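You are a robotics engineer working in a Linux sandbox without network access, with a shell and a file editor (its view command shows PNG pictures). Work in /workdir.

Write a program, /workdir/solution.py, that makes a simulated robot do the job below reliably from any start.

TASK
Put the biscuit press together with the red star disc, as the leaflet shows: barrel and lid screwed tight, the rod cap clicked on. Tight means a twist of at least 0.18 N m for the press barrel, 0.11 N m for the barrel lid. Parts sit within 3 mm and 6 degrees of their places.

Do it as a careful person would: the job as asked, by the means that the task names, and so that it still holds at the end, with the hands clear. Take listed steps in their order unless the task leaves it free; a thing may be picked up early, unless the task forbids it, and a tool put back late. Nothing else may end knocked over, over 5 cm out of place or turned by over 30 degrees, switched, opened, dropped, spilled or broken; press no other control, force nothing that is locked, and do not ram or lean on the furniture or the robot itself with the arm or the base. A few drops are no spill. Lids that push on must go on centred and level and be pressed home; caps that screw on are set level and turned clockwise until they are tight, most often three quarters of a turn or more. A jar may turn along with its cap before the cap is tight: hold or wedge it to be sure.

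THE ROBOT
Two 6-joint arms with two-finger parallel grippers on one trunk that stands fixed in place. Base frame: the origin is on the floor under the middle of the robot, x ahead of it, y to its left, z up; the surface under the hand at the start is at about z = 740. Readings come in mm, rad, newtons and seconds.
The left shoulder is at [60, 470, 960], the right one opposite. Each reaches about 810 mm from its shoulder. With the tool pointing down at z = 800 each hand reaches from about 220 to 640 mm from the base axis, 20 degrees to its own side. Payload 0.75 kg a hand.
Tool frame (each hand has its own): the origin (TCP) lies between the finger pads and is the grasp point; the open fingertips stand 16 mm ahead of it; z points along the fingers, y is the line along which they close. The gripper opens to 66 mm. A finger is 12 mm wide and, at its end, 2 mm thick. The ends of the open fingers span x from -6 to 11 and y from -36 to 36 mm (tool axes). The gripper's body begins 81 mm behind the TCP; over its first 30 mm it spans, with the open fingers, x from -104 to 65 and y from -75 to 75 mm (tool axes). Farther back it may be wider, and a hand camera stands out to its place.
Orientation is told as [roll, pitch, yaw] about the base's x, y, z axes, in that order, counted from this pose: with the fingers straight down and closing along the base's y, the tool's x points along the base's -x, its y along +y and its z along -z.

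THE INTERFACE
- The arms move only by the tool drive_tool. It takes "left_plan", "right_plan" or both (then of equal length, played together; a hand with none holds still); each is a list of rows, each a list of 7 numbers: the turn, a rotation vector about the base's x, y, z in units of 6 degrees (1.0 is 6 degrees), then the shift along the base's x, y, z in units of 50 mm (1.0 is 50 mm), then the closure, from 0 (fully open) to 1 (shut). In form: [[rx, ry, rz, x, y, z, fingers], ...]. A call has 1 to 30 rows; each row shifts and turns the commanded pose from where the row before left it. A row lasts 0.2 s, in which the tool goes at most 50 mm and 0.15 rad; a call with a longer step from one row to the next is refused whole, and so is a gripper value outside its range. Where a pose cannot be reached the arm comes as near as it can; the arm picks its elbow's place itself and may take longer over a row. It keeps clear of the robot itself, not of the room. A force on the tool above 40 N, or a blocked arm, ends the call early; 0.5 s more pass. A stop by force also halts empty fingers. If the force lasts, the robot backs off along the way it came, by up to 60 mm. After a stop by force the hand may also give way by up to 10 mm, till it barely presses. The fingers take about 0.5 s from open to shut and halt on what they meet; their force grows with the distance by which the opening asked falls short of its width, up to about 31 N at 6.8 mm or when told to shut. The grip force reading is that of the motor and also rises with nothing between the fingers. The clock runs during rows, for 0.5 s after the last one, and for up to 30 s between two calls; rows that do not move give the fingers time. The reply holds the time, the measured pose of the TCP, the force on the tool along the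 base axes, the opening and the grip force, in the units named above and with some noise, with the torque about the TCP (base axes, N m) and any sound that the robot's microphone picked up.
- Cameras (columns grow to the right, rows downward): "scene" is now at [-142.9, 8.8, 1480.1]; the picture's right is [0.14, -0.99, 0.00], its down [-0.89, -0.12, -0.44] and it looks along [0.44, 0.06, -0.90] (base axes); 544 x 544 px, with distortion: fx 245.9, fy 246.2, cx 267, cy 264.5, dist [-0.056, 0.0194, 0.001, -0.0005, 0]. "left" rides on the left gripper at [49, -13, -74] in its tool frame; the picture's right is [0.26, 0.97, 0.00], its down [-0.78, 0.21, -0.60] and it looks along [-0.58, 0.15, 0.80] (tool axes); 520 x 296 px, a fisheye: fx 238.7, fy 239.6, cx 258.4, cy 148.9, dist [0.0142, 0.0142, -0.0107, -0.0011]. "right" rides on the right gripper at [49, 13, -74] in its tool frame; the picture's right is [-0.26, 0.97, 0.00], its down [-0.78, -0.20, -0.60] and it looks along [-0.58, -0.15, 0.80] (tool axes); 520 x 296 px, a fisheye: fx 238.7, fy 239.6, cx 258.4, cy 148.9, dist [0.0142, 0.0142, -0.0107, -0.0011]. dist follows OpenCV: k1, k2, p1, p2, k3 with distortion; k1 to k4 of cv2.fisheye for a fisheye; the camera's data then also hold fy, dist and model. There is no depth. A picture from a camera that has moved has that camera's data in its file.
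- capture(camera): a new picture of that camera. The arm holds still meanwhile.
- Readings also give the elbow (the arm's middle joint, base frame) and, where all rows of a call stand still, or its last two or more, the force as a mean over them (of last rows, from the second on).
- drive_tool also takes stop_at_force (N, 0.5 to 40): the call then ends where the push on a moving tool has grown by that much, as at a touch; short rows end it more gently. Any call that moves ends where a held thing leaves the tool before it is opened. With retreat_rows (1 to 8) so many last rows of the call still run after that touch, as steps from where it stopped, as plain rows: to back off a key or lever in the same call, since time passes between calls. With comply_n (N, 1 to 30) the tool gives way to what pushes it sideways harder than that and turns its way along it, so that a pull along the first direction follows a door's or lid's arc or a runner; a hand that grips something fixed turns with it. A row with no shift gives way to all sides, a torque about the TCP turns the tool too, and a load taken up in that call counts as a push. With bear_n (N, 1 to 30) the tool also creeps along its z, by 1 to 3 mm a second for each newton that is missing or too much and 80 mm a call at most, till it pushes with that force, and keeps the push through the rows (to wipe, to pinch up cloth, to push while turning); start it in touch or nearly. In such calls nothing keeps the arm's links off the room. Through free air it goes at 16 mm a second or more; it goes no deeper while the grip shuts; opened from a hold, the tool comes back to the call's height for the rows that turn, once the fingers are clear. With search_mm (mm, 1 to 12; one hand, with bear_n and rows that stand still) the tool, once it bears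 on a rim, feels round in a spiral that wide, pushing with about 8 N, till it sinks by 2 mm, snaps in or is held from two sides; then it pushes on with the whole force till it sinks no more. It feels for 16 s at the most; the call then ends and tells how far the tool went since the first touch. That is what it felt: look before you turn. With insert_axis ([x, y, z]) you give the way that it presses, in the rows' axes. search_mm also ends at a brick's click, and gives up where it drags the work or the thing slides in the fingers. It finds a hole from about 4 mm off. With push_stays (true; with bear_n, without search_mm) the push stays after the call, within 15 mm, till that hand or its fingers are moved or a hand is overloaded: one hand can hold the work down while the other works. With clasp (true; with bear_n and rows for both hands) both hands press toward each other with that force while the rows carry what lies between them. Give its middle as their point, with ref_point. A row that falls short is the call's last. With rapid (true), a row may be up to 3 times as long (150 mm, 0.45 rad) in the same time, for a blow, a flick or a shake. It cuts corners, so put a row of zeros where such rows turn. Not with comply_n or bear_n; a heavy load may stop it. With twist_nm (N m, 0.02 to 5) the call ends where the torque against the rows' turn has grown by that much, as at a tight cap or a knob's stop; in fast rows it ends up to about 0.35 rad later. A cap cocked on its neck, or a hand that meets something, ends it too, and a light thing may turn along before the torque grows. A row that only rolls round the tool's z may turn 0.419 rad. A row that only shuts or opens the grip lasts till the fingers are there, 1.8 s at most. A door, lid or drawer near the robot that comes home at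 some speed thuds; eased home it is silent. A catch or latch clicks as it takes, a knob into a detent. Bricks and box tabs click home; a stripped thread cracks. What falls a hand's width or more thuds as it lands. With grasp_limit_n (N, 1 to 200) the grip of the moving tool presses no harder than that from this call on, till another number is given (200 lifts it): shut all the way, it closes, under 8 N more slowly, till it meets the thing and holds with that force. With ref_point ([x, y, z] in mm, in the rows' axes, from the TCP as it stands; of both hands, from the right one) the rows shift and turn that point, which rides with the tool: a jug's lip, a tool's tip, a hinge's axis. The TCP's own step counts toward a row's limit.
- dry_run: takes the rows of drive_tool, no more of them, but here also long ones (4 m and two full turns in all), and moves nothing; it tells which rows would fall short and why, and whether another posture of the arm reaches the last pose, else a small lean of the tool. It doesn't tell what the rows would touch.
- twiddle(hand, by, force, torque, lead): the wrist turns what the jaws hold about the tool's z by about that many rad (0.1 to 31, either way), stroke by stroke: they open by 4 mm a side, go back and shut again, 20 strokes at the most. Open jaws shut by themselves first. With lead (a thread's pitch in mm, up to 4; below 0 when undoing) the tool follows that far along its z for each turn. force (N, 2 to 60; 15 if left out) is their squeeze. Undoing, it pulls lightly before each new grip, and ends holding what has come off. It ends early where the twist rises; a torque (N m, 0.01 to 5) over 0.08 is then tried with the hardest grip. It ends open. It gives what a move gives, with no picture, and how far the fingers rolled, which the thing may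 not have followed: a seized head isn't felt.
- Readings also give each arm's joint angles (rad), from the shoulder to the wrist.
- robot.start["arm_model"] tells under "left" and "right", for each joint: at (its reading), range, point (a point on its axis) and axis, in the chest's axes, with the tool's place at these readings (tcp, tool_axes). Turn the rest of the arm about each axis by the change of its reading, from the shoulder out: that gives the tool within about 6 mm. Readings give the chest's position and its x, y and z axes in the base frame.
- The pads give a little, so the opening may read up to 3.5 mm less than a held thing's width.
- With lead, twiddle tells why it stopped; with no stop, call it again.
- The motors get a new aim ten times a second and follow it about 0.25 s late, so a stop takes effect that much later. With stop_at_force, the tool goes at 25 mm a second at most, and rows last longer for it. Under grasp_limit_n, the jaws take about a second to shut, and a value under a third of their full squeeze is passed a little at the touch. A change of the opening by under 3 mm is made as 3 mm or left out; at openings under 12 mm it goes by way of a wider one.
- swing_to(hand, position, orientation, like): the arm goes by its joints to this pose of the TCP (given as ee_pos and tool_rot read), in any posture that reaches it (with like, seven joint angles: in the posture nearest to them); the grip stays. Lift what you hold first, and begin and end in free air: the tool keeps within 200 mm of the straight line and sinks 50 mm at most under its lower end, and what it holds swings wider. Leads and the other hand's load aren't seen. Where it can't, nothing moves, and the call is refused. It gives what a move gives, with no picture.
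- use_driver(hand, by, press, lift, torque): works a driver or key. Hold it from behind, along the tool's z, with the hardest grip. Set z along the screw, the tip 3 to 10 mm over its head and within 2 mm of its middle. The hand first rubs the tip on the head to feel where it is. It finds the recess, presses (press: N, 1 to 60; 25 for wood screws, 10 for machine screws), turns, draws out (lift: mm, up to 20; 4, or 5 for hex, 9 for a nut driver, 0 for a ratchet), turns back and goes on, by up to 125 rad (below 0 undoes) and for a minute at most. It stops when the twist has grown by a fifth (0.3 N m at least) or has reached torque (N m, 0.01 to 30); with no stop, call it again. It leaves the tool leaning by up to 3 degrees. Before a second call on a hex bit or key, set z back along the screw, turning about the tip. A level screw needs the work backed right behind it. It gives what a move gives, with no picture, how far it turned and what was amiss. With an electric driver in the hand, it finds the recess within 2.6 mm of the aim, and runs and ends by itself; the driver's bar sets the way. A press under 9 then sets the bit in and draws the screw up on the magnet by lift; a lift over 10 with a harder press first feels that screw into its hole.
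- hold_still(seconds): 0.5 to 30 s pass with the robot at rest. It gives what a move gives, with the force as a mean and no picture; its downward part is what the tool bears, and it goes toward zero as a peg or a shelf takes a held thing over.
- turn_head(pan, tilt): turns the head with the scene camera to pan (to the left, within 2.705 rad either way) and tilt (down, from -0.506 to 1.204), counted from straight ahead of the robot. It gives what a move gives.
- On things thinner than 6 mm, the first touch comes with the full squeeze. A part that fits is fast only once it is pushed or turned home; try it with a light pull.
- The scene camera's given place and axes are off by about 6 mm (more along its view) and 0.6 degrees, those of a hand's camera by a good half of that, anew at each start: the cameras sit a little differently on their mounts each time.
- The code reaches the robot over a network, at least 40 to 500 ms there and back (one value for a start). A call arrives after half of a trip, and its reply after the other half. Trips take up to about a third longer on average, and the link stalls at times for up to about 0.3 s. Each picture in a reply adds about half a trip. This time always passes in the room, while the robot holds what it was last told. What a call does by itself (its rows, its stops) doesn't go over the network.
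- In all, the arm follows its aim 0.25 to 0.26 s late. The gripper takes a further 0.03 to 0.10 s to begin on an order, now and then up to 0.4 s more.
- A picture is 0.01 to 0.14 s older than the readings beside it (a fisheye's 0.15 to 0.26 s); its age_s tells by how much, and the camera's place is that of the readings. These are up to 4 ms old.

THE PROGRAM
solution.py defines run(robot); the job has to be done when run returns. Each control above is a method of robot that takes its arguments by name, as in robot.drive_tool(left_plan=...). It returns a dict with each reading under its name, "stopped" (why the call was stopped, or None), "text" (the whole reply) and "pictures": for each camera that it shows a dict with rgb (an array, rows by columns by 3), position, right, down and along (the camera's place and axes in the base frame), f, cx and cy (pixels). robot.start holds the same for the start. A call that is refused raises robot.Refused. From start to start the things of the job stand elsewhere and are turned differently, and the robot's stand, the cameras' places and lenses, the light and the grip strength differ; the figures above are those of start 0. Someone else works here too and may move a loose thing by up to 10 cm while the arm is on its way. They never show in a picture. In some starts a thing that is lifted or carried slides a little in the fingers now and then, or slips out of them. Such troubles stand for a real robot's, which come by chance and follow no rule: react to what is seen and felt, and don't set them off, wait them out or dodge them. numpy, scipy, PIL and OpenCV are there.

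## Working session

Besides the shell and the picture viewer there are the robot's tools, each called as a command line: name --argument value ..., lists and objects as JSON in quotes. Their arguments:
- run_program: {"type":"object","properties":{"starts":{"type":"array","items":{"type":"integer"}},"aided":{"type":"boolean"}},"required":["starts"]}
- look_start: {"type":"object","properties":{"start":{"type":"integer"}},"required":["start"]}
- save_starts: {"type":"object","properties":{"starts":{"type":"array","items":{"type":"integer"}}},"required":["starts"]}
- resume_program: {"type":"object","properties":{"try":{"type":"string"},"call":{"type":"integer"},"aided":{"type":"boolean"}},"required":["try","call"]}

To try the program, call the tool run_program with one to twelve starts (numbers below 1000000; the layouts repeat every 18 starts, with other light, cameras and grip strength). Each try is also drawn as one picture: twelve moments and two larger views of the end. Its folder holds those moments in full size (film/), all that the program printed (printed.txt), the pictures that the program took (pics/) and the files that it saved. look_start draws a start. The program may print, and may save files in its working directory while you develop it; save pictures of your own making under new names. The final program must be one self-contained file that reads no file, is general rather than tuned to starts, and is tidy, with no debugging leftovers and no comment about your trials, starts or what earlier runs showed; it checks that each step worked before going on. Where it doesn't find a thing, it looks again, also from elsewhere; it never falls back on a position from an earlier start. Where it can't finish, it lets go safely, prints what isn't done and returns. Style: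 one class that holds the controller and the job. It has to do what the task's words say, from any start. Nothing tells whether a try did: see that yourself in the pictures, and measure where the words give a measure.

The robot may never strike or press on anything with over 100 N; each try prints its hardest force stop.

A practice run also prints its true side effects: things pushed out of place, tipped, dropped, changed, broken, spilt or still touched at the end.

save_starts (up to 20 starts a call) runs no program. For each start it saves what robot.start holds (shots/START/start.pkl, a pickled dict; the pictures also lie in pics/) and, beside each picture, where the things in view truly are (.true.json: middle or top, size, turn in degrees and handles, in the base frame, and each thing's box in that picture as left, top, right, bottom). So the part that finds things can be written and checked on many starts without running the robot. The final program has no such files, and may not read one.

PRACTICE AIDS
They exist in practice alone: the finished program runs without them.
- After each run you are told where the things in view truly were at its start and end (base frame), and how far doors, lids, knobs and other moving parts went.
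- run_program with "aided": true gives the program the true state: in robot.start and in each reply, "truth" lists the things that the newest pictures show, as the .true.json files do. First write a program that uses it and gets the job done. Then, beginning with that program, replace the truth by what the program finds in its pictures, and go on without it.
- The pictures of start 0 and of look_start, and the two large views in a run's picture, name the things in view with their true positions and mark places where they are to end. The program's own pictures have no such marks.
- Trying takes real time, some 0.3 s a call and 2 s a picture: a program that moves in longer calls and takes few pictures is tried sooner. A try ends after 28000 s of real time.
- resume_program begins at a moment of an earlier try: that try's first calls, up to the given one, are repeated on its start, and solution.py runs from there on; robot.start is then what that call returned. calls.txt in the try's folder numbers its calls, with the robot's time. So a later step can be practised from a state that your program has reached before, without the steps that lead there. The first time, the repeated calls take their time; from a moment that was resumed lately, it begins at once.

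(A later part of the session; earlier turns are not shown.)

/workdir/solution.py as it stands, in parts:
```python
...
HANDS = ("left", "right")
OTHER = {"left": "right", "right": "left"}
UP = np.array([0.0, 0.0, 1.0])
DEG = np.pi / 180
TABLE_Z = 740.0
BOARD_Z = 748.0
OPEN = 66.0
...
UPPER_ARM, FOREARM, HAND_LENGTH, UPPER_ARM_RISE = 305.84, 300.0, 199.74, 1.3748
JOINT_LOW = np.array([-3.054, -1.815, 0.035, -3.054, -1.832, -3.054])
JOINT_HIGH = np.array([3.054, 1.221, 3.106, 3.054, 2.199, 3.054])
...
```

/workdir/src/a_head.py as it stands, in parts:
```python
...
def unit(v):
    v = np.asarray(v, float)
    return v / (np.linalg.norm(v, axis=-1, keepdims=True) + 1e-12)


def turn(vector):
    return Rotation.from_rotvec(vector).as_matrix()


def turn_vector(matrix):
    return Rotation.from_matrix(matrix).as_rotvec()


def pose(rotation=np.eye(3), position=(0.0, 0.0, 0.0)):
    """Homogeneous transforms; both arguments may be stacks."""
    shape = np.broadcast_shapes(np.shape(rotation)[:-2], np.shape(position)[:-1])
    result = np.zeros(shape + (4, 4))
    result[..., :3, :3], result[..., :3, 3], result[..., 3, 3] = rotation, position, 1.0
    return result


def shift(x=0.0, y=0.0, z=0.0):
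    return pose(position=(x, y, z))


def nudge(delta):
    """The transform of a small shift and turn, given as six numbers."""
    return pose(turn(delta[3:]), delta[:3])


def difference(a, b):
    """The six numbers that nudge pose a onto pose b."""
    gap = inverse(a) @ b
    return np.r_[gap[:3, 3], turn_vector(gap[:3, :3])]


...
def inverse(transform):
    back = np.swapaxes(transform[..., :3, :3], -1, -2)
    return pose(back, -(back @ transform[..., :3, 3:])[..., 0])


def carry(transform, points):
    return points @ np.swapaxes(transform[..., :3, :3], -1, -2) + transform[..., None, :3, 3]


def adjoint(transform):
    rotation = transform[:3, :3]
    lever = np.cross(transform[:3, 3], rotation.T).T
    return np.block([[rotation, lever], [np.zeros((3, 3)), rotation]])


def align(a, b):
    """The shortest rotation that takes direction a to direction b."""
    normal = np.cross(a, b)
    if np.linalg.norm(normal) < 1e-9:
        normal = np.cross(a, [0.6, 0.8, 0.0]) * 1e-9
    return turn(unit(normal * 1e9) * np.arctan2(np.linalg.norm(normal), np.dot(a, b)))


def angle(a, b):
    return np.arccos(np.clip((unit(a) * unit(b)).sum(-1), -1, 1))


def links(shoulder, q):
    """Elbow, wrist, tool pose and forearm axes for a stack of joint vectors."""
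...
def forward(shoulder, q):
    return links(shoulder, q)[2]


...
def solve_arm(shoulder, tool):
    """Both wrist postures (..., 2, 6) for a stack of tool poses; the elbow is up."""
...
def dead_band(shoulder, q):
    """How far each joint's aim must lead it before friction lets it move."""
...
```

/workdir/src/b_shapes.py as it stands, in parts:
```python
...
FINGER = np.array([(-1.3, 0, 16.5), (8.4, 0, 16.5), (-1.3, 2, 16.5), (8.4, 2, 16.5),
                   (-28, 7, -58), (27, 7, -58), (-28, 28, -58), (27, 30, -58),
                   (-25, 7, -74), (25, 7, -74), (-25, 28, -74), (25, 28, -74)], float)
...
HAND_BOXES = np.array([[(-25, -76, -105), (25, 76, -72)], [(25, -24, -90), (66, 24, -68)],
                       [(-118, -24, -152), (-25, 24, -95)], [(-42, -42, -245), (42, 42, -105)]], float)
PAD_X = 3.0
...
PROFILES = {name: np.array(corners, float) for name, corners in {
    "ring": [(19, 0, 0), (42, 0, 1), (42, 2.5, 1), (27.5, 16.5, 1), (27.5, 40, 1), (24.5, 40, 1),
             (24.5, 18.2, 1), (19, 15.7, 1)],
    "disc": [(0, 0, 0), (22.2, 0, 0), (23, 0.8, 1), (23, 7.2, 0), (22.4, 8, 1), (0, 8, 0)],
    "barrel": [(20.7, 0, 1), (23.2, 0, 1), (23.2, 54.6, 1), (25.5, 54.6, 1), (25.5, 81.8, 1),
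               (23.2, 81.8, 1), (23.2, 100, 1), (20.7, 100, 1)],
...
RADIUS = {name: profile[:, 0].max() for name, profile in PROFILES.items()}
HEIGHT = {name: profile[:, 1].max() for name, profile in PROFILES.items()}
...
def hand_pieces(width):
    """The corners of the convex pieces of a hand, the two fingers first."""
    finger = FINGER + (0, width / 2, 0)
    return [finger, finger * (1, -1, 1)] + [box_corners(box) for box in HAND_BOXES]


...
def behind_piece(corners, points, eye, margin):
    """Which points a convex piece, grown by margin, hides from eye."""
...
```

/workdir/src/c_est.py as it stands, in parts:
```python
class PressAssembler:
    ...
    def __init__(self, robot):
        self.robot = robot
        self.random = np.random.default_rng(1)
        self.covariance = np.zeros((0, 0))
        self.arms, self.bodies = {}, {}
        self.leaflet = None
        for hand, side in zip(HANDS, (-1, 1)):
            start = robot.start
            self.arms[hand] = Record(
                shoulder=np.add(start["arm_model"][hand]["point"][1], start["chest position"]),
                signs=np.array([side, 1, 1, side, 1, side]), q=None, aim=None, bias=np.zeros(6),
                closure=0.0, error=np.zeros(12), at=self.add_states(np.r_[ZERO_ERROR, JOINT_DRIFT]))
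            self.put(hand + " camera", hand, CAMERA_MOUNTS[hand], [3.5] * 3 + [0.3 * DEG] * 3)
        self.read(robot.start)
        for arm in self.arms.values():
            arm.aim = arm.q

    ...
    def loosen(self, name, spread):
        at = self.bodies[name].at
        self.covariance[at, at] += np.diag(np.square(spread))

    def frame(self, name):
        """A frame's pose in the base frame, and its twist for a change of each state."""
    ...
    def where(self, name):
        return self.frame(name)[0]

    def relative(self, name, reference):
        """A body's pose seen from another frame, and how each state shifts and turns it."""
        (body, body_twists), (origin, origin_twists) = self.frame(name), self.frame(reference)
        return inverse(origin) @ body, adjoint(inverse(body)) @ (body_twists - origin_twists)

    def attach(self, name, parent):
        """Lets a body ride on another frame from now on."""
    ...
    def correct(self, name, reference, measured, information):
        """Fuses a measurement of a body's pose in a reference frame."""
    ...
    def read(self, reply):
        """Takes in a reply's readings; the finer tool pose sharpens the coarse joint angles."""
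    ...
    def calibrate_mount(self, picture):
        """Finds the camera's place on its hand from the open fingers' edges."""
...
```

View /workdir/v/a.png

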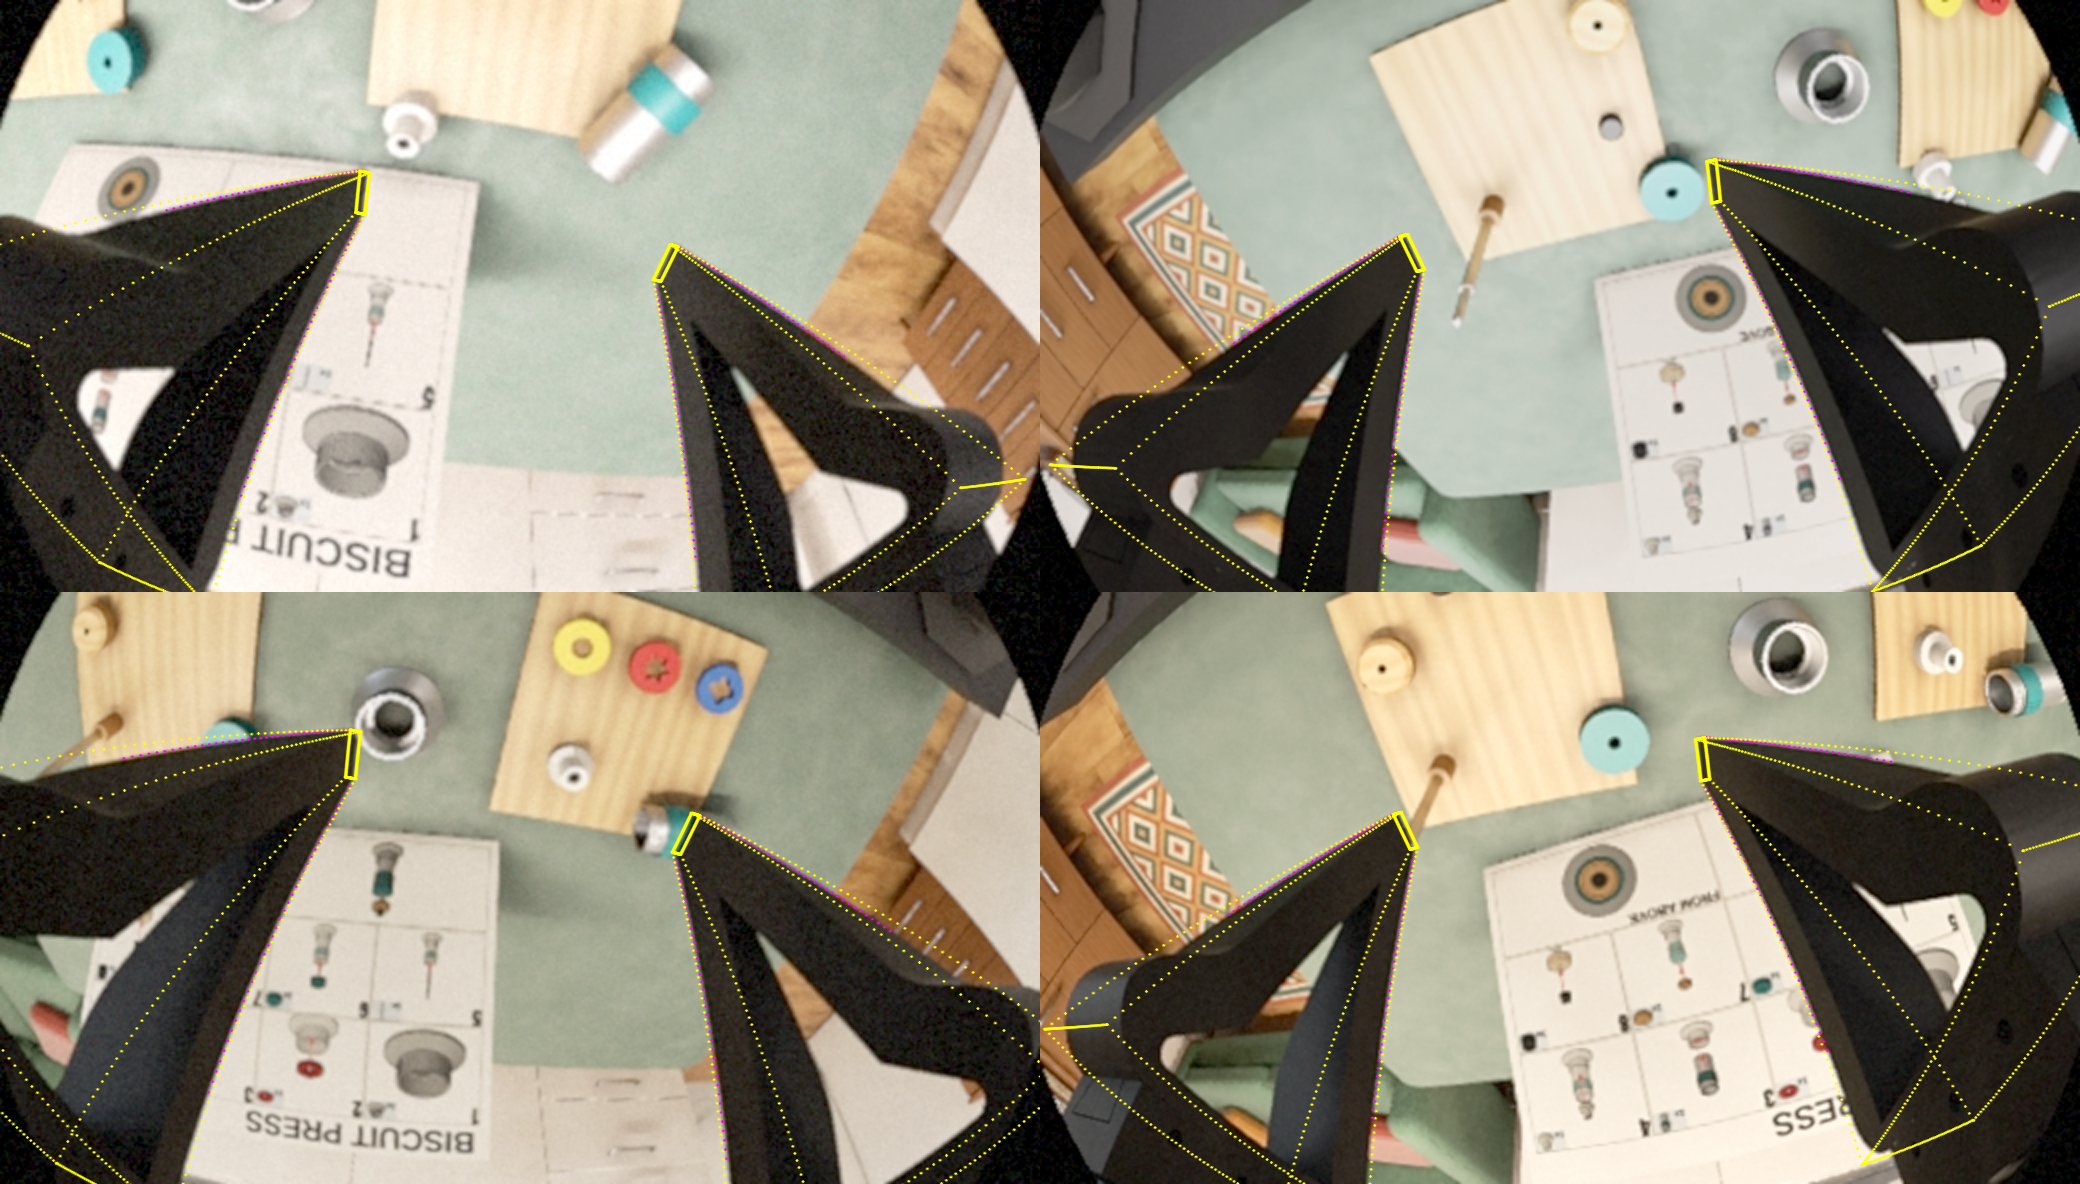

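```bash
cd /workdir; sed -i 's/(-28, 28, -58), (27, 30, -58),/(-28, 29, -58), (27, 33, -56),/' src/b_shapes.py
cat >> src/b_shapes.py <<'E'


def skin(profile, spacing=7.0):
    """Points all over a part's surface."""
    corners = profile[:, :2]
    rings = np.vstack([np.linspace(a, b, int(np.linalg.norm(b - a) / spacing) + 1, endpoint=False)
                       for a, b in zip(corners, np.roll(corners, -1, axis=0))])
    return np.array([(r * np.cos(a), r * np.sin(a), z) for r, z in rings
                     for a in np.linspace(0, 2 * np.pi, int(2 * np.pi * r / spacing) + 1, endpoint=False)])


def drum(radius, height):
    """The corners of an eight-sided prism about the z axis."""
    around = np.arange(8) * np.pi / 4
    return np.array([(radius * np.cos(a), radius * np.sin(a), z) for a in around for z in (0, height)])


def grasp_pose(spin, lean, height, depth):
    """Tool poses in a part's frame: the pads meet its axis at `height`, `depth` ahead of the TCP."""
    spin, lean = np.broadcast_arrays(spin, lean)
    rotation = turn(spin[..., None] * UP) @ TOOL_DOWN @ turn(lean[..., None] * (0, 1, 0))
    return pose(rotation, height * UP) @ shift(-PAD_X, 0, -depth)


SKINS = {name: skin(profile) for name, profile in PROFILES.items()}
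E
cat > src/d_motion.py <<'E'

    # ---- Motion

    def send(self, hand, rows, **options):
        for first in range(0, len(rows), 30):
            self.read(self.robot.drive_tool(**{hand + "_plan": rows[first:first + 30]}, **options))
            if self.reply["stopped"]:
                break
        return self.reply["stopped"]

    def drive(self, hand, path, touching=False, **options):
        """Leads the joints along a path of readings, aiming ahead by what their friction takes up.

        In free air the aim returns to the middle of the dead band at the end, so the arm can't creep.
        """
        arm = self.arms[hand]
        path = np.vstack([arm.q, path])
        bands = dead_band(arm.shoulder, path)
        leads = [np.clip(arm.aim - arm.q - arm.bias, -bands[0], bands[0])]
        for step, band in zip(np.diff(path, axis=0), bands[1:]):
            leads.append(np.where(np.abs(step) > 2e-4, np.sign(step) * band, leads[-1]))
        aims = [arm.aim, path[0] + arm.bias + leads[1], *(path[1:] + arm.bias + leads[1:])]
        aims += [aims[-1]] * 2 + [aims[-1] if touching else path[-1] + arm.bias]
        poses = forward(arm.shoulder, np.array(aims))
        rows = []
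        for a, b in zip(poses, poses[1:]):
            spin, step = turn_vector(b[:3, :3] @ a[:3, :3].T), b[:3, 3] - a[:3, 3]
            count = int(max(np.linalg.norm(spin) / 0.145, np.linalg.norm(step) / 48)) + 1
            rows += [[*(spin / (6 * DEG * count)).tolist(), *(step / (50 * count)).tolist(), arm.closure]] * count
        stopped = self.send(hand, rows, **options)
        arm.aim = aims[-1]
        if stopped:
            arm.aim = arm.q + arm.bias
        elif not touching:
            lag = aims[-2] - arm.q
            moved = (np.abs(arm.q - path[0]) > 2e-3) & ((arm.q - path[0]) * leads[-1] > 0)
            bias = lag - np.where(moved, leads[-1], np.clip(lag - arm.bias, -bands[-1], bands[-1]))
            arm.bias = np.clip(bias, -0.035, 0.035)
            arm.aim = arm.aim + arm.bias - bias
        return stopped

    def postures(self, hand, tools):
        """The joint readings (..., 2, 6) that bring the tool to true poses, and how well they suit."""
        arm = self.arms[hand]
        true = solve_arm(arm.shoulder, tools)
        q = true - arm.error[:6]
        wrist = tools[..., :3, 3] - HAND_LENGTH * tools[..., :3, 2] - arm.shoulder
        span = np.linalg.norm(wrist, axis=-1)[..., None]
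        room = np.minimum(q - JOINT_LOW, JOINT_HIGH - q).min(-1)
        bend = np.abs(true[..., 4])
        cost = (np.maximum(span - 550, 0) / 25)**2 + (np.maximum(0.5 - bend, 0) / 0.15)**2
        cost += (np.maximum(0.35 - room, 0) / 0.2)**2 + 0.25 * np.maximum(np.abs(q[..., 3]) - 1, 0)**2
        cramped = np.linalg.norm(wrist[..., :2], axis=-1)[..., None] < 170
        return q, np.where((span > 597) | (room < 0.06) | (bend < 0.12) | cramped, np.inf, cost)

    def nearest_posture(self, hand, tool, near):
        both = self.postures(hand, tool)[0]
        both += 2 * np.pi * np.round((near - both) / (2 * np.pi))
        return both[np.abs(both - near).sum(1).argmin()]

    def line(self, hand, target, speed=10.0, **options):
        """Moves the tool straight to a true pose, by `speed` mm a row."""
        arm, start = self.arms[hand], self.where(hand)
        gap = difference(start, target)
        count = int(max(np.linalg.norm(gap[:3]), 100 * np.linalg.norm(gap[3:])) / speed) + 1
        path = [arm.q]
        for share in np.arange(1, count + 1) / count:
            path.append(self.nearest_posture(hand, start @ nudge(share * gap), path[-1] + arm.error[6:])
                        - arm.error[6:])
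        return self.drive(hand, np.clip(path[1:], JOINT_LOW, JOINT_HIGH), **options)

    def trim(self, hand, target, point, tolerance):
        """Takes out what is left between tool and target at a point of the tool, by few joints."""
        arm = self.arms[hand]
        weights = np.array([1, 1, 0.4, 25, 25, 8])
        for _ in range(8):
            tool, twists = self.frame(hand)
            here, there = carry(tool, point[None])[0], carry(target, point[None])[0]
            gap = weights * np.r_[there - here, turn_vector(target[:3, :3] @ tool[:3, :3].T)]
            if np.linalg.norm(gap[:2]) < tolerance and np.linalg.norm(gap[2:]) < tolerance + 0.5:
                return
            rates = weights[:, None] * (adjoint(shift(*-here)) @ twists[:, arm.at][:, :6])
            for joints in ([3, 4], [0, 3, 4, 5], [0, 1, 3, 4, 5], [0, 2, 3, 4, 5], list(range(6))):
                step = np.zeros(6)
                step[joints] = np.linalg.lstsq(rates[:, joints], gap, rcond=None)[0]
                left = gap - rates @ step
                if np.linalg.norm(left[:2]) < tolerance / 2 and np.linalg.norm(left[2:]) < tolerance + 0.3:
                    break
            step *= np.abs(step) > 7e-4
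            self.drive(hand, np.clip(arm.q + step * min(1, 0.1 / (np.abs(step).max() + 1e-9)),
                                     JOINT_LOW, JOINT_HIGH))

    def swing(self, hand, q):
        """Goes by the joints; the robot's own swing takes the wrist through its straight posture."""
        arm = self.arms[hand]
        path = np.linspace(arm.q, q, int(np.abs(q - arm.q).max() / 0.06) + 2)[1:]
        straight = np.flatnonzero(np.abs(path[:, 4]) < 0.15)
        if len(straight):
            if straight[0]:
                self.drive(hand, path[:straight[0]])
            last = min(straight[-1] + 1, len(path) - 1)
            for i in [*range(straight[0] + 6, last, 6), last]:
                self.swing_by_robot(hand, path[i])
            path = path[last:]
        return self.drive(hand, path)

    def swing_by_robot(self, hand, q):
        arm = self.arms[hand]
        tool = forward(arm.shoulder, q)
        orientation = Rotation.from_matrix(tool[:3, :3] @ TOOL_DOWN).as_euler("xyz")
        self.read(self.robot.swing_to(hand=hand, position=tool[:3, 3].tolist(), orientation=orientation.tolist(),
                                      like=np.insert(q * arm.signs, 2, 0).tolist()))
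        arm.aim = q

    def set_fingers(self, hand, width):
        self.arms[hand].closure = float(np.clip(1 - width / OPEN, 0, 1))
        self.send(hand, [[0.0] * 6 + [self.arms[hand].closure]] * 3)
E
cat > src/e_plan.py <<'E'

    # ---- Planning

    def held(self, hand):
        return [name for name, body in self.bodies.items() if body.parent == hand and name in PROFILES]

    def obstacles(self, hand, ignore=(), other_arm=True):
        """Points on everything that a hand has to keep clear of."""
        points = [carry(self.where(name), SKINS[name]) for name, body in self.bodies.items()
                  if name in SKINS and name not in ignore and body.parent != hand]
        points += self.fixtures
        if other_arm:
            arm = self.arms[OTHER[hand]]
            for corners in hand_pieces(arm.width):
                edges = np.linspace(corners[:, None], corners[None], 5).reshape(-1, 3)
                points.append(carry(self.where(OTHER[hand]), np.unique(edges.round(), axis=0)))
            elbow, wrist, _, _ = links(arm.shoulder, arm.q)
            points += [np.linspace(elbow, wrist, 10) + 45 * way for way in np.vstack([np.eye(3), -np.eye(3)])]
        return np.vstack(points)

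    def clearance(self, tools, width, points, load=None, floor=BOARD_Z):
        """The least gap at each tool pose; the hand's body has to keep 10 mm more than the fingers."""
        pieces = hand_pieces(width) + ([] if load is None else [load])
        gaps = np.full(len(tools), 60.0)
        for i, corners in enumerate(pieces):
            extra = 10 if 2 <= i < 2 + len(HAND_BOXES) else 0
            placed = carry(tools, corners)
            gaps = np.minimum(gaps, placed[..., 2].min(1) - (BOARD_Z if extra else floor) - extra)
            planes = np.unique(ConvexHull(corners).equations.round(3), axis=0).astype(np.float32)
            for k in np.flatnonzero(gaps > -5):
                near = points[((points > placed[k].min(0) - 40) & (points < placed[k].max(0) + 40)).all(1)]
                if len(near):
                    local = (near - tools[k, :3, 3]) @ tools[k, :3, :3]
                    gaps[k] = min(gaps[k], (local @ planes[:, :3].T + planes[:, 3]).max(1).min() - extra)
        return gaps

    def load(self, hand):
        for name in self.held(hand):
            return carry(self.bodies[name].local, drum(RADIUS[name], HEIGHT[name]))

    def home(self, hand):
        side = np.sign(self.arms[hand].shoulder[1])
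        return np.array([-side * 0.5, -0.55, 2.1, 0.0, 1.45, 0.0])

    def travel(self, hand, goal):
        """Goes to a posture on a way that is clear of everything known."""
        arm = self.arms[hand]
        points, load = self.obstacles(hand), self.load(hand)

        def gaps(path):
            return self.clearance(forward(arm.shoulder, path + arm.error[:6]), arm.width, points, load)

        def raised(q, rise):
            tool = forward(arm.shoulder, q + arm.error[:6])
            inward = unit((arm.shoulder - tool[:3, 3]) * (1, 1, 0))
            lifted = self.nearest_posture(hand, shift(*(rise * (UP + 0.35 * inward))) @ tool, q)
            return np.clip(lifted, JOINT_LOW, JOINT_HIGH)

        routes = [[]] + [route for rise in (40, 90, 150) for route in (
            [raised(arm.q, rise)], [raised(goal, rise)], [raised(arm.q, rise), raised(goal, rise)])]
        for _ in range(40):
            middle = raised(arm.q + (goal - arm.q) * self.random.random(6), 80)
            middle[:3] += (self.home(hand) - middle)[:3] * self.random.random(3)
            routes.append([raised(arm.q, 60 * self.random.random()), middle,
                           raised(goal, 60 * self.random.random())])
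        ends = gaps(np.array([arm.q, goal]))
        best = (-np.inf, None)
        for route in routes:
            stops = [arm.q, *route, goal]
            path = np.vstack([np.linspace(a, b, int(np.abs((b - a) * (3, 3, 3, 1.5, 1.5, 1)).max() / 0.12) + 2)
                              for a, b in zip(stops, stops[1:])])
            tips = forward(arm.shoulder, path)[:, :3, 3]
            needed = np.minimum(np.min([ends[i] - 1 + 0.15 * np.linalg.norm(tips - tips[-i], axis=1)
                                        for i in (0, 1)], axis=0), 20)
            best = max(best, ((gaps(path) - needed).min(), stops[1:]), key=lambda option: option[0])
            if best[0] > 0:
                break
        if best[0] < -12:
            raise Setback(f"no clear way for the {hand} hand")
        for q in best[1]:
            if self.swing(hand, q):
                raise Setback(f"the {hand} arm was stopped on its way")

    def park(self, hand):
        if np.abs(self.arms[hand].q - self.home(hand))[:3].max() > 0.1:
            self.travel(hand, np.r_[self.home(hand)[:5], np.clip(self.arms[hand].q[5], -0.5, 0.5)])

    def rate_poses(self, hand, stages, width, points, floor=BOARD_Z):
        """Costs of short moves, each given as its tool poses (stage, move, 4, 4), and their first postures."""
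        q, cost = self.postures(hand, stages)
        cost = cost.max(0) + np.where(np.abs(np.diff(q, axis=0)).max((0, 3), initial=0) > 1.2, np.inf, 0)
        cost += 0.1 * np.abs(q[0] - self.arms[hand].q)[..., 3:].sum(-1)
        q, cost = q[0, np.arange(len(cost)), cost.argmin(1)], cost.min(1)
        for tools in stages[::-1]:
            live = np.flatnonzero(np.isfinite(cost))
            gaps = self.clearance(tools[live], width, points, floor=floor)
            cost[live] += np.where(gaps < 0, np.inf, 4 * np.exp(-np.abs(gaps) / 4)) / len(stages)
        return q, cost

    def plan_view(self, hand, target, avoid=None):
        """A posture from which a hand's camera looks slantwise at a point, past the other hand."""
        heading, lean, distance = (grid.ravel() for grid in np.meshgrid(
            np.arange(0, 360, 12) * DEG, np.array([20, 35, 50, 62]) * DEG, [135, 165, 200, 250]))
        camera = self.bodies[hand + " camera"].local[:3, 3]
        sight = unit([-0.45, -camera[1] / 110, 0.89])
        rotation = turn(heading[:, None] * UP) @ TOOL_DOWN @ turn(lean[:, None] * (0, -1, 0))
        tools = pose(rotation, target) @ pose(position=-camera - distance[:, None] * sight)
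        q, cost = self.rate_poses(hand, tools[None], OPEN + 24, self.obstacles(hand))
        cost += (distance / 110)**2 + ((lean - 45 * DEG) / (25 * DEG))**2
        if avoid is not None:
            cost += 6 * ((rotation @ sight)[:, :2] @ unit(avoid[:2]))**2
        worker = OTHER[hand]
        for corners in hand_pieces(self.arms[worker].width)[2:]:
            cost += 20 * behind_piece(carry(self.where(worker), corners), carry(tools, camera[None])[:, 0], target, 8)
        if not np.isfinite(cost.min()):
            raise Setback(f"the {hand} hand has no view of the work")
        return q[cost.argmin()]
E
cat > src/f_job.py <<'E'

    # ---- Handling

    def look(self, hand, names, slack=1.0):
        picture = self.take_picture(hand)
        return {name: self.observe(picture, name, slack) for name in names}

    def stack(self):
        return ["ring"] + [name for name, body in self.bodies.items() if body.parent == "ring"]

    def plan_grasp(self, name, places, hands=HANDS, leans=None):
        """Picks hand, grasp and opening so that the part can be taken and brought to the poses `places`."""
        part, hold = self.where(name), HOLDS[name]
        leans = np.array(hold.leans if leans is None else leans) * DEG
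        spin, lean = (grid.ravel() for grid in np.meshgrid(SPINS, leans))
        grasps = grasp_pose(spin, lean, hold.height, hold.depth)
        floor = min(BOARD_Z, carry(part, SKINS[name])[:, 2].min())
        options = []
        for hand in hands:
            cost = 0.5 * (np.abs(lean - leans[0]) / (20 * DEG))**2
            if len(places):
                stages = np.array([place @ grasps for place in places])
                points = self.obstacles(hand, [name] + self.stack(), other_arm=False)
                there = self.rate_poses(hand, stages, 2 * hold.radius + 10, points, TABLE_Z)[1]
                cost = cost + np.repeat(there.reshape(len(leans), -1).min(1), len(SPINS))
            stages = np.array([part @ grasps @ shift(z=-back) for back in (55, 25, 0)])
            points = self.obstacles(hand, [name], other_arm=False)
            for width, penalty in ((min(OPEN, 2 * hold.radius + 20), 0), (2 * hold.radius + 9, 1.5)):
                q, here = self.rate_poses(hand, stages, width, points, floor)
                best = (cost + here).argmin()
                options.append(Record(cost=(cost + here)[best] + penalty, hand=hand, q=q[best], width=width,
                                      tool=part @ grasps[best], lean=lean[best]))
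        return min(options, key=lambda option: option.cost)

    def grasp_target(self, name, plan):
        """The planned grasp, brought onto the part's latest pose."""
        part, hold = self.where(name), HOLDS[name]
        closing = part[:3, :3].T @ plan.tool[:3, 1]
        spin = np.arctan2(-closing[0], closing[1])
        return part @ grasp_pose(np.array(spin), plan.lean, hold.height, hold.depth)

    def approach(self, name, places, **choice):
        """Brings the open fingers round a part, guided by the hand's camera."""
        for _ in range(4):
            plan = self.plan_grasp(name, places, **choice)
            if not np.isfinite(plan.cost):
                raise Setback(f"the {name} can't be taken as it lies")
            hand, before = plan.hand, self.where(name)
            self.make_room(hand, plan.tool[:3, 3])
            if self.arms[hand].width < OPEN - 2:
                self.set_fingers(hand, OPEN)
            self.travel(hand, plan.q)
            if not self.look(hand, [name])[name]:
                self.find(name)
                continue
            change = difference(before, self.where(name))
            if np.linalg.norm(change[:3]) > 14 or np.linalg.norm(change[3:5]) > 9 * DEG:
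                continue
            point = np.array([PAD_X, 0, HOLDS[name].depth])
            self.line(hand, self.grasp_target(name, plan) @ shift(z=-HOLDS[name].standoff))
            if not self.look(hand, [name])[name]:
                self.line(hand, self.where(hand) @ shift(z=-30))
                self.find(name)
                continue
            if plan.width < OPEN - 3:
                self.set_fingers(hand, plan.width)
            target = self.grasp_target(name, plan)
            self.trim(hand, target @ shift(z=-HOLDS[name].standoff), point, 1.5)
            self.line(hand, target @ shift(z=-1.5), speed=5)
            self.look(hand, [name])
            self.trim(hand, self.grasp_target(name, plan), point, 0.6)
            return hand
        raise Setback(f"the {name} wasn't where it had been seen")

    def make_room(self, hand, point):
        other = OTHER[hand]
        if np.linalg.norm((self.where(other)[:3, 3] - point)[:2]) < 330:
            self.park(other)

    def holds(self, hand, name):
        return abs(self.reply[hand + "_width"] - 2 * HOLDS[name].radius + 1) < HOLDS[name].play

    def take(self, name, places, **choice):
        """Grips a part and lifts it clear."""
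        hand = self.approach(name, places, **choice)
        self.attach(name, hand)
        self.set_fingers(hand, 0)
        if not self.holds(hand, name):
            self.let_go(hand, None)
            raise Setback(f"the fingers missed the {name}")
        body, height = self.bodies[name], HOLDS[name].height
        middle = adjoint(shift(z=height))
        self.covariance[body.at, body.at] += middle @ np.diag([1, 1, 0.7, 2 * DEG, 2 * DEG, 0])**2 @ middle.T
        centre = carry(body.local, height * UP[None])[0] * (1, 0, 1)
        axis = body.local[:3, 2]
        pinched = pose(align(axis, unit(axis * (1, 0, 1))) @ body.local[:3, :3], centre) @ shift(z=-height)
        closing = pinched[1, :3]
        rows = np.array([np.r_[closing, 0, 0, 0] / 0.5, np.r_[0, 0, 0, np.cross(UP, closing)] / (1 * DEG)])
        rows = rows @ np.linalg.inv(middle)
        self.correct(name, hand, pinched, rows.T @ rows)
        self.line(hand, shift(z=HOLDS[name].lift) @ self.where(hand), speed=6)
        self.check_hold(hand, name)
        self.look(hand, [name])
        return hand

    def check_hold(self, hand, name):
        if not self.holds(hand, name):
            self.let_go(hand, None)
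            raise Setback(f"the {name} slipped out of the fingers")

    def let_go(self, hand, parent, back=45.0, opening=10.0):
        """Opens a little and draws the fingers back."""
        for name in self.held(hand):
            self.attach(name, parent)
            self.loosen(name, [1.5] * 3 + [2 * DEG] * 2 + [0])
        self.set_fingers(hand, self.arms[hand].width + opening)
        self.line(hand, self.where(hand) @ shift(z=-back), speed=6)

    def carry_to(self, hand, name, places):
        """Brings a held part to the first of the poses `places`, turned about its axis as suits the arm."""
        spins = pose(turn(SPINS[:, None] * UP))
        stages = np.array([place @ spins @ inverse(self.bodies[name].local) for place in places])
        points = self.obstacles(hand, self.stack(), other_arm=False)
        q, cost = self.rate_poses(hand, stages, self.arms[hand].width + 10, points, TABLE_Z)
        cost += 0.3 * q[:, 5]**2
        if not np.isfinite(cost.min()):
            raise Setback(f"the {name} can't be brought to its place as it is held")
        self.make_room(hand, places[0][:3, 3])
        self.travel(hand, q[cost.argmin()])
        self.check_hold(hand, name)

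    def tool_for(self, hand, name, place):
        """The tool pose that brings a held part onto the axis and height of `place` with the least turn."""
        part = self.where(name)
        goal = pose(align(part[:3, 2], place[:3, 2]) @ part[:3, :3], place[:3, 3])
        return goal @ inverse(self.bodies[name].local)

    def stand_down(self, hand, name, spot):
        """Sets a held part upright on the table."""
        place = shift(*spot, TABLE_Z)
        self.carry_to(hand, name, [shift(z=30) @ place, place])
        self.line(hand, self.tool_for(hand, name, shift(z=8) @ place))
        self.trim(hand, self.tool_for(hand, name, shift(z=8) @ place), self.bodies[name].local[:3, 3], 1.0)
        self.line(hand, self.tool_for(hand, name, shift(z=-3) @ place), speed=2.5, touching=True)
        self.let_go(hand, None)
        self.rest_on_table(name)

    def rest_on_table(self, name):
        part = self.where(name)
        upright = pose(align(part[:3, 2], UP) @ part[:3, :3], (*part[:2, 3], TABLE_Z))
        self.correct(name, None, upright, np.diag([0, 0, 1 / 0.3, 1 / (0.1 * DEG), 1 / (0.1 * DEG), 0])**2)

    def seat(self, height):
        return self.where("ring") @ shift(z=height)

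    def line_up(self, hand, name, guide, mouth, tolerance):
        """Holds a part just over the mouth of its guide, checked by both hands' cameras."""
        watcher = OTHER[hand]
        names = list(dict.fromkeys(["ring", *self.stack()[::-1], name]))

        def place(rise):
            axis = self.where(guide)
            along = (self.seat(mouth)[:3, 3] - axis[:3, 3]) @ axis[:3, 2]
            return axis @ shift(z=along + rise)

        self.travel(watcher, self.plan_view(watcher, place(0)[:3, 3]))
        for rise in (12, 3, 3, 3, 3, 3):
            self.look(watcher, names)
            self.look(hand, names)
            self.check_hold(hand, name)
            miss = inverse(place(rise)) @ self.where(name)
            if rise < 5 and np.linalg.norm(miss[:2, 3]) < tolerance and abs(miss[2, 3]) < 2 and miss[2, 2] > np.cos(1.2 * DEG):
                break
            target = self.tool_for(hand, name, place(rise))
            if abs(miss[2, 3]) > 3:
                self.line(hand, shift(z=1) @ target, speed=4)
            self.trim(hand, target, self.bodies[name].local[:3, 3], tolerance * 0.6 if rise < 5 else 1.0)
E
cat >> src/b_shapes.py <<'E'
SPINS = np.arange(0, 360, 15) * DEG
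LEANS = (0, -12, 12, -24, 24, -36, 36)

# How each part is held: where on its axis, how far ahead of the TCP, and how far it is lifted.
HOLDS = {name: Record(radius=radius, play=play, height=height, depth=depth, standoff=standoff, lift=lift, leans=leans)
         for name, (radius, play, height, depth, standoff, lift, leans) in {
             "ring": (27.5, 3, 32, 6, 24, 25, LEANS + (-48, 48)),
             "disc": (23, 3, 6, 14.5, 12, 25, (0, -8, 8)),
             "barrel": (25.5, 4, 64, 7, 40, 35, (-60, 60, -50, 50, -72, 72, -85, 85)),
             "piston": (11, 3, 31, 9, 22, 30, LEANS),
             "rod": (5, 3, 112, 6, 30, 45, LEANS),
             "lid": (27.5, 3, 14, 9, 20, 25, LEANS),
             "grip": (23, 3, 14, 9, 24, 25, LEANS),
             "cap": (10, 3, 10, 11, 18, 25, LEANS),
         }.items()}


class Setback(Exception):
    pass
E
cat > src/x_dev.py <<'E'


import pickle, time, copy, traceback
np.set_printoptions(precision=1, suppress=True, linewidth=220)
TN = {'biscuit press foot ring': 'ring', 'red star disc': 'disc', 'piston': 'piston', 'press barrel': 'barrel', 'barrel lid': 'lid', 'wooden palm grip': 'grip', 'rod cap': 'cap', 'plunger rod': 'rod', 'leaflet': 'leaflet', 'yellow round disc': 'yellow', 'blue flower disc': 'blue'}


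class Spy:
    def __init__(s, robot):
        s.robot, s.n, s.start, s.Refused, s.truth, s.calls = robot, 0, robot.start, robot.Refused, {}, []
        s.note(robot.start)

    def note(s, r):
        for t in r.get('truth') or []:
            if t['name'] in TN: s.truth[TN[t['name']]] = t

    def __getattr__(s, k):
        def f(**kw):
            s.n += 1
            r = getattr(s.robot, k)(**kw); s.note(r)
            s.calls.append((s.n, k, kw, {a: b for a, b in r.items() if a != 'pictures'}))
            if r.get('stopped'): print(f'  #{s.n} {k} STOPPED', r['stopped'], '|', r['text'][:200].replace('\n', ' '))
            for line in r.get('text', '').split('\n'):
                if any(w in line.lower() for w in ('sound', 'heard', 'click', 'thud', 'crack')): print(f'  #{s.n} SOUND', line[:200])
            return r
        return f


class Dev(PressAssembler):
    def __init__(s, robot):
        s.views, s.states, s.t0 = [], [], time.time()
        super().__init__(Spy(robot))

    def say(s, *a):
        print(f'#{s.robot.n} t{s.reply["time"]:.0f}', *a)

    def snapshot(s):
        return copy.deepcopy({k: v for k, v in s.__dict__.items() if k not in ('robot', 'views', 'states', 'last_fit', 'reply', 'pic', 'fits')})

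    def take_picture(s, hand, shot=None):
        s.flush()
        p = super().take_picture(hand, shot); s.pic, s.fits = p, []
        s.states.append(dict(n=s.robot.n, hand=hand, state=s.snapshot(), shot={k: v for k, v in vars(p).items() if k not in ('smooth', 'maps', 'given', 'hand', 'camera')}, truth=dict(s.robot.truth), fits=s.fits))
        return p

    def observe(s, picture, name, slack=1.0):
        before = s.relative(name, picture.camera)[0]
        r = super().observe(picture, name, slack); f = s.last_fit
        if f is not None:
            d = difference(before @ shift(z=HEIGHT[name] / 2), f.pose @ shift(z=HEIGHT[name] / 2))
            s.fits.append((name, r, f, d))
        return r

    def flush(s):
        if getattr(s, 'pic', None) is None or not s.fits: return
        s.say(s.pic.hand[0], ' | '.join(f"{n}{'' if r else '?' if r is None else '!'} {f.score:.2f}/{f.count} d{np.linalg.norm(d[:3]):.1f},{np.linalg.norm(d[3:5]) / DEG:.1f} s{getattr(f, 'surprise', 0):.0f}" for n, r, f, d in s.fits))
        s.pic = None

    def look(s, *a, **k):
        r = super().look(*a, **k); s.flush(); return r

    def compare(s, *names):
        for n in names:
            T = s.where(n); t = s.robot.truth.get(n)
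            rel = inverse(s.where('ring')) @ T
            s.say('   ', n, 'est', carry(T, UP[None] * HEIGHT[n] / 2)[0], 'tilt %.1f' % (angle(T[:3, 2], UP) / DEG), 'rel', rel[:3, 3], 'true', t and (t['centre'], t['tilt'], t['yaw']))

    def from_truth(s, name):
        t = s.robot.truth[name]
        picture = s.overview
        best = None
        for az in np.arange(0, 360, 20) * DEG if t['tilt'] > 3 else [0]:
            R = turn(az * UP) @ turn([0, t['tilt'] * DEG, 0])
            T = pose(R, t['centre']) @ shift(z=-HEIGHT[name] / 2)
            for p in picture:
                pass
        return best

    def done(s):
        s.flush()
        pickle.dump(dict(states=s.states, calls=s.robot.calls, end=s.snapshot()), open('log.pkl', 'wb'))
        print('real', round(time.time() - s.t0), 'pics', len(s.states), 'errors', {h: (a.error[:6] / DEG).round(1).tolist() for h, a in s.arms.items()})
E
python3 - <<'E'
import json
for s in (0,1,3,6,11,9,12):
    for t in json.load(open(f'/workdir/shots/{s}/pics/000_scene.true.json'))['things']:
        if 'barrel' in t['name'] and 'lid' not in t['name']: print(s,t)
E
```

```text
0 {'name': 'press barrel', 'centre': [424.0, 386.0, 773.0], 'size': [51.0, 51.0, 100.0], 'yaw': -26.0, 'tilt': 87, 'foot_top_z': [745.0, 801.0], 'box': [170, 189, 199, 216]}
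1 {'name': 'press barrel', 'centre': [564.0, 334.0, 772.0], 'size': [51.0, 51.0, 100.0], 'yaw': -50.0, 'tilt': 79, 'foot_top_z': [737.0, 807.0], 'box': [170, 235, 202, 257]}
3 {'name': 'press barrel', 'centre': [484.0, 379.0, 765.0], 'size': [51.0, 51.0, 100.0], 'yaw': -79.0, 'tilt': 90, 'foot_top_z': [740.0, 791.0], 'box': [154, 227, 189, 243]}
6 {'name': 'press barrel', 'centre': [584.0, 149.0, 765.0], 'size': [51.0, 51.0, 100.0], 'yaw': -168.0, 'tilt': 87, 'foot_top_z': [736.0, 794.0], 'box': [177, 229, 204, 244]}
11 {'name': 'press barrel', 'centre': [432.0, 327.0, 774.0], 'size': [51.0, 51.0, 100.0], 'yaw': -175.0, 'tilt': 90, 'foot_top_z': [742.0, 805.0], 'box': [150, 267, 182, 282]}
9 {'name': 'press barrel', 'centre': [368.0, 221.0, 773.0], 'size': [51.0, 51.0, 100.0], 'yaw': -174.0, 'tilt': 87, 'foot_top_z': [745.0, 801.0], 'box': [203, 306, 218, 335]}
12 {'name': 'press barrel', 'centre': [387.0, 281.0, 773.0], 'size': [51.0, 51.0, 100.0], 'yaw': 4.0, 'tilt': 87, 'foot_top_z': [745.0, 801.0], 'box': [185, 211, 202, 241]}
```

```bash
cd /workdir; python3 - <<'E'
s=open('src/c_est.py').read()
s=s.replace("        self.leaflet = None\n","        self.fixtures = []\n")
open('src/c_est.py','w').write(s)
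s=open('src/x_dev.py').read()
i=s.index("    def from_truth"); j=s.index("    def done")
open('src/x_dev.py','w').write(s[:i]+s[j:])
E
cat > mk.sh <<'E'
#!/bin/bash
# mk.sh experiment.py  -> solution.py with the dev tail
cd /workdir; cat src/[a-l]_*.py src/x_dev.py $1 > solution.py; python3 -m py_compile solution.py
E
chmod +x mk.sh
cat > e2.py <<'E'


def run(robot):
    a = Dev(robot)
    for h in HANDS:
        a.calibrate_mount(a.take_picture(h, robot.start['pictures'][h]))
    for h in HANDS:
        a.swing_by_robot(h, a.home(h))
        a.say(h, 'home err', 1e3 * (a.arms[h].q - a.home(h)), a.where(h)[:3, 3])
    scene = a.robot.capture(camera='scene')
    for h, side, views in (('left', 1, ((300, -6), (330, 12), (370, 28))), ('right', -1, ((300, -8), (320, 6), (350, 22)))):
        for x, lean in views:
            T = pose(turn([0, -lean * DEG, 0]) @ TOOL_DOWN, (x, 220 * side, 990))
            q = a.nearest_posture(h, T, a.arms[h].q)
            a.travel(h, q)
            a.say(h, 1e3 * (a.arms[h].q - q), 1e3 * a.arms[h].bias)
            a.take_picture(h)
        a.park(h)
    a.done()
    pickle.dump(scene, open('scene.pkl', 'wb'))
E
./mk.sh e2.py
```

```text
(no output)
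```

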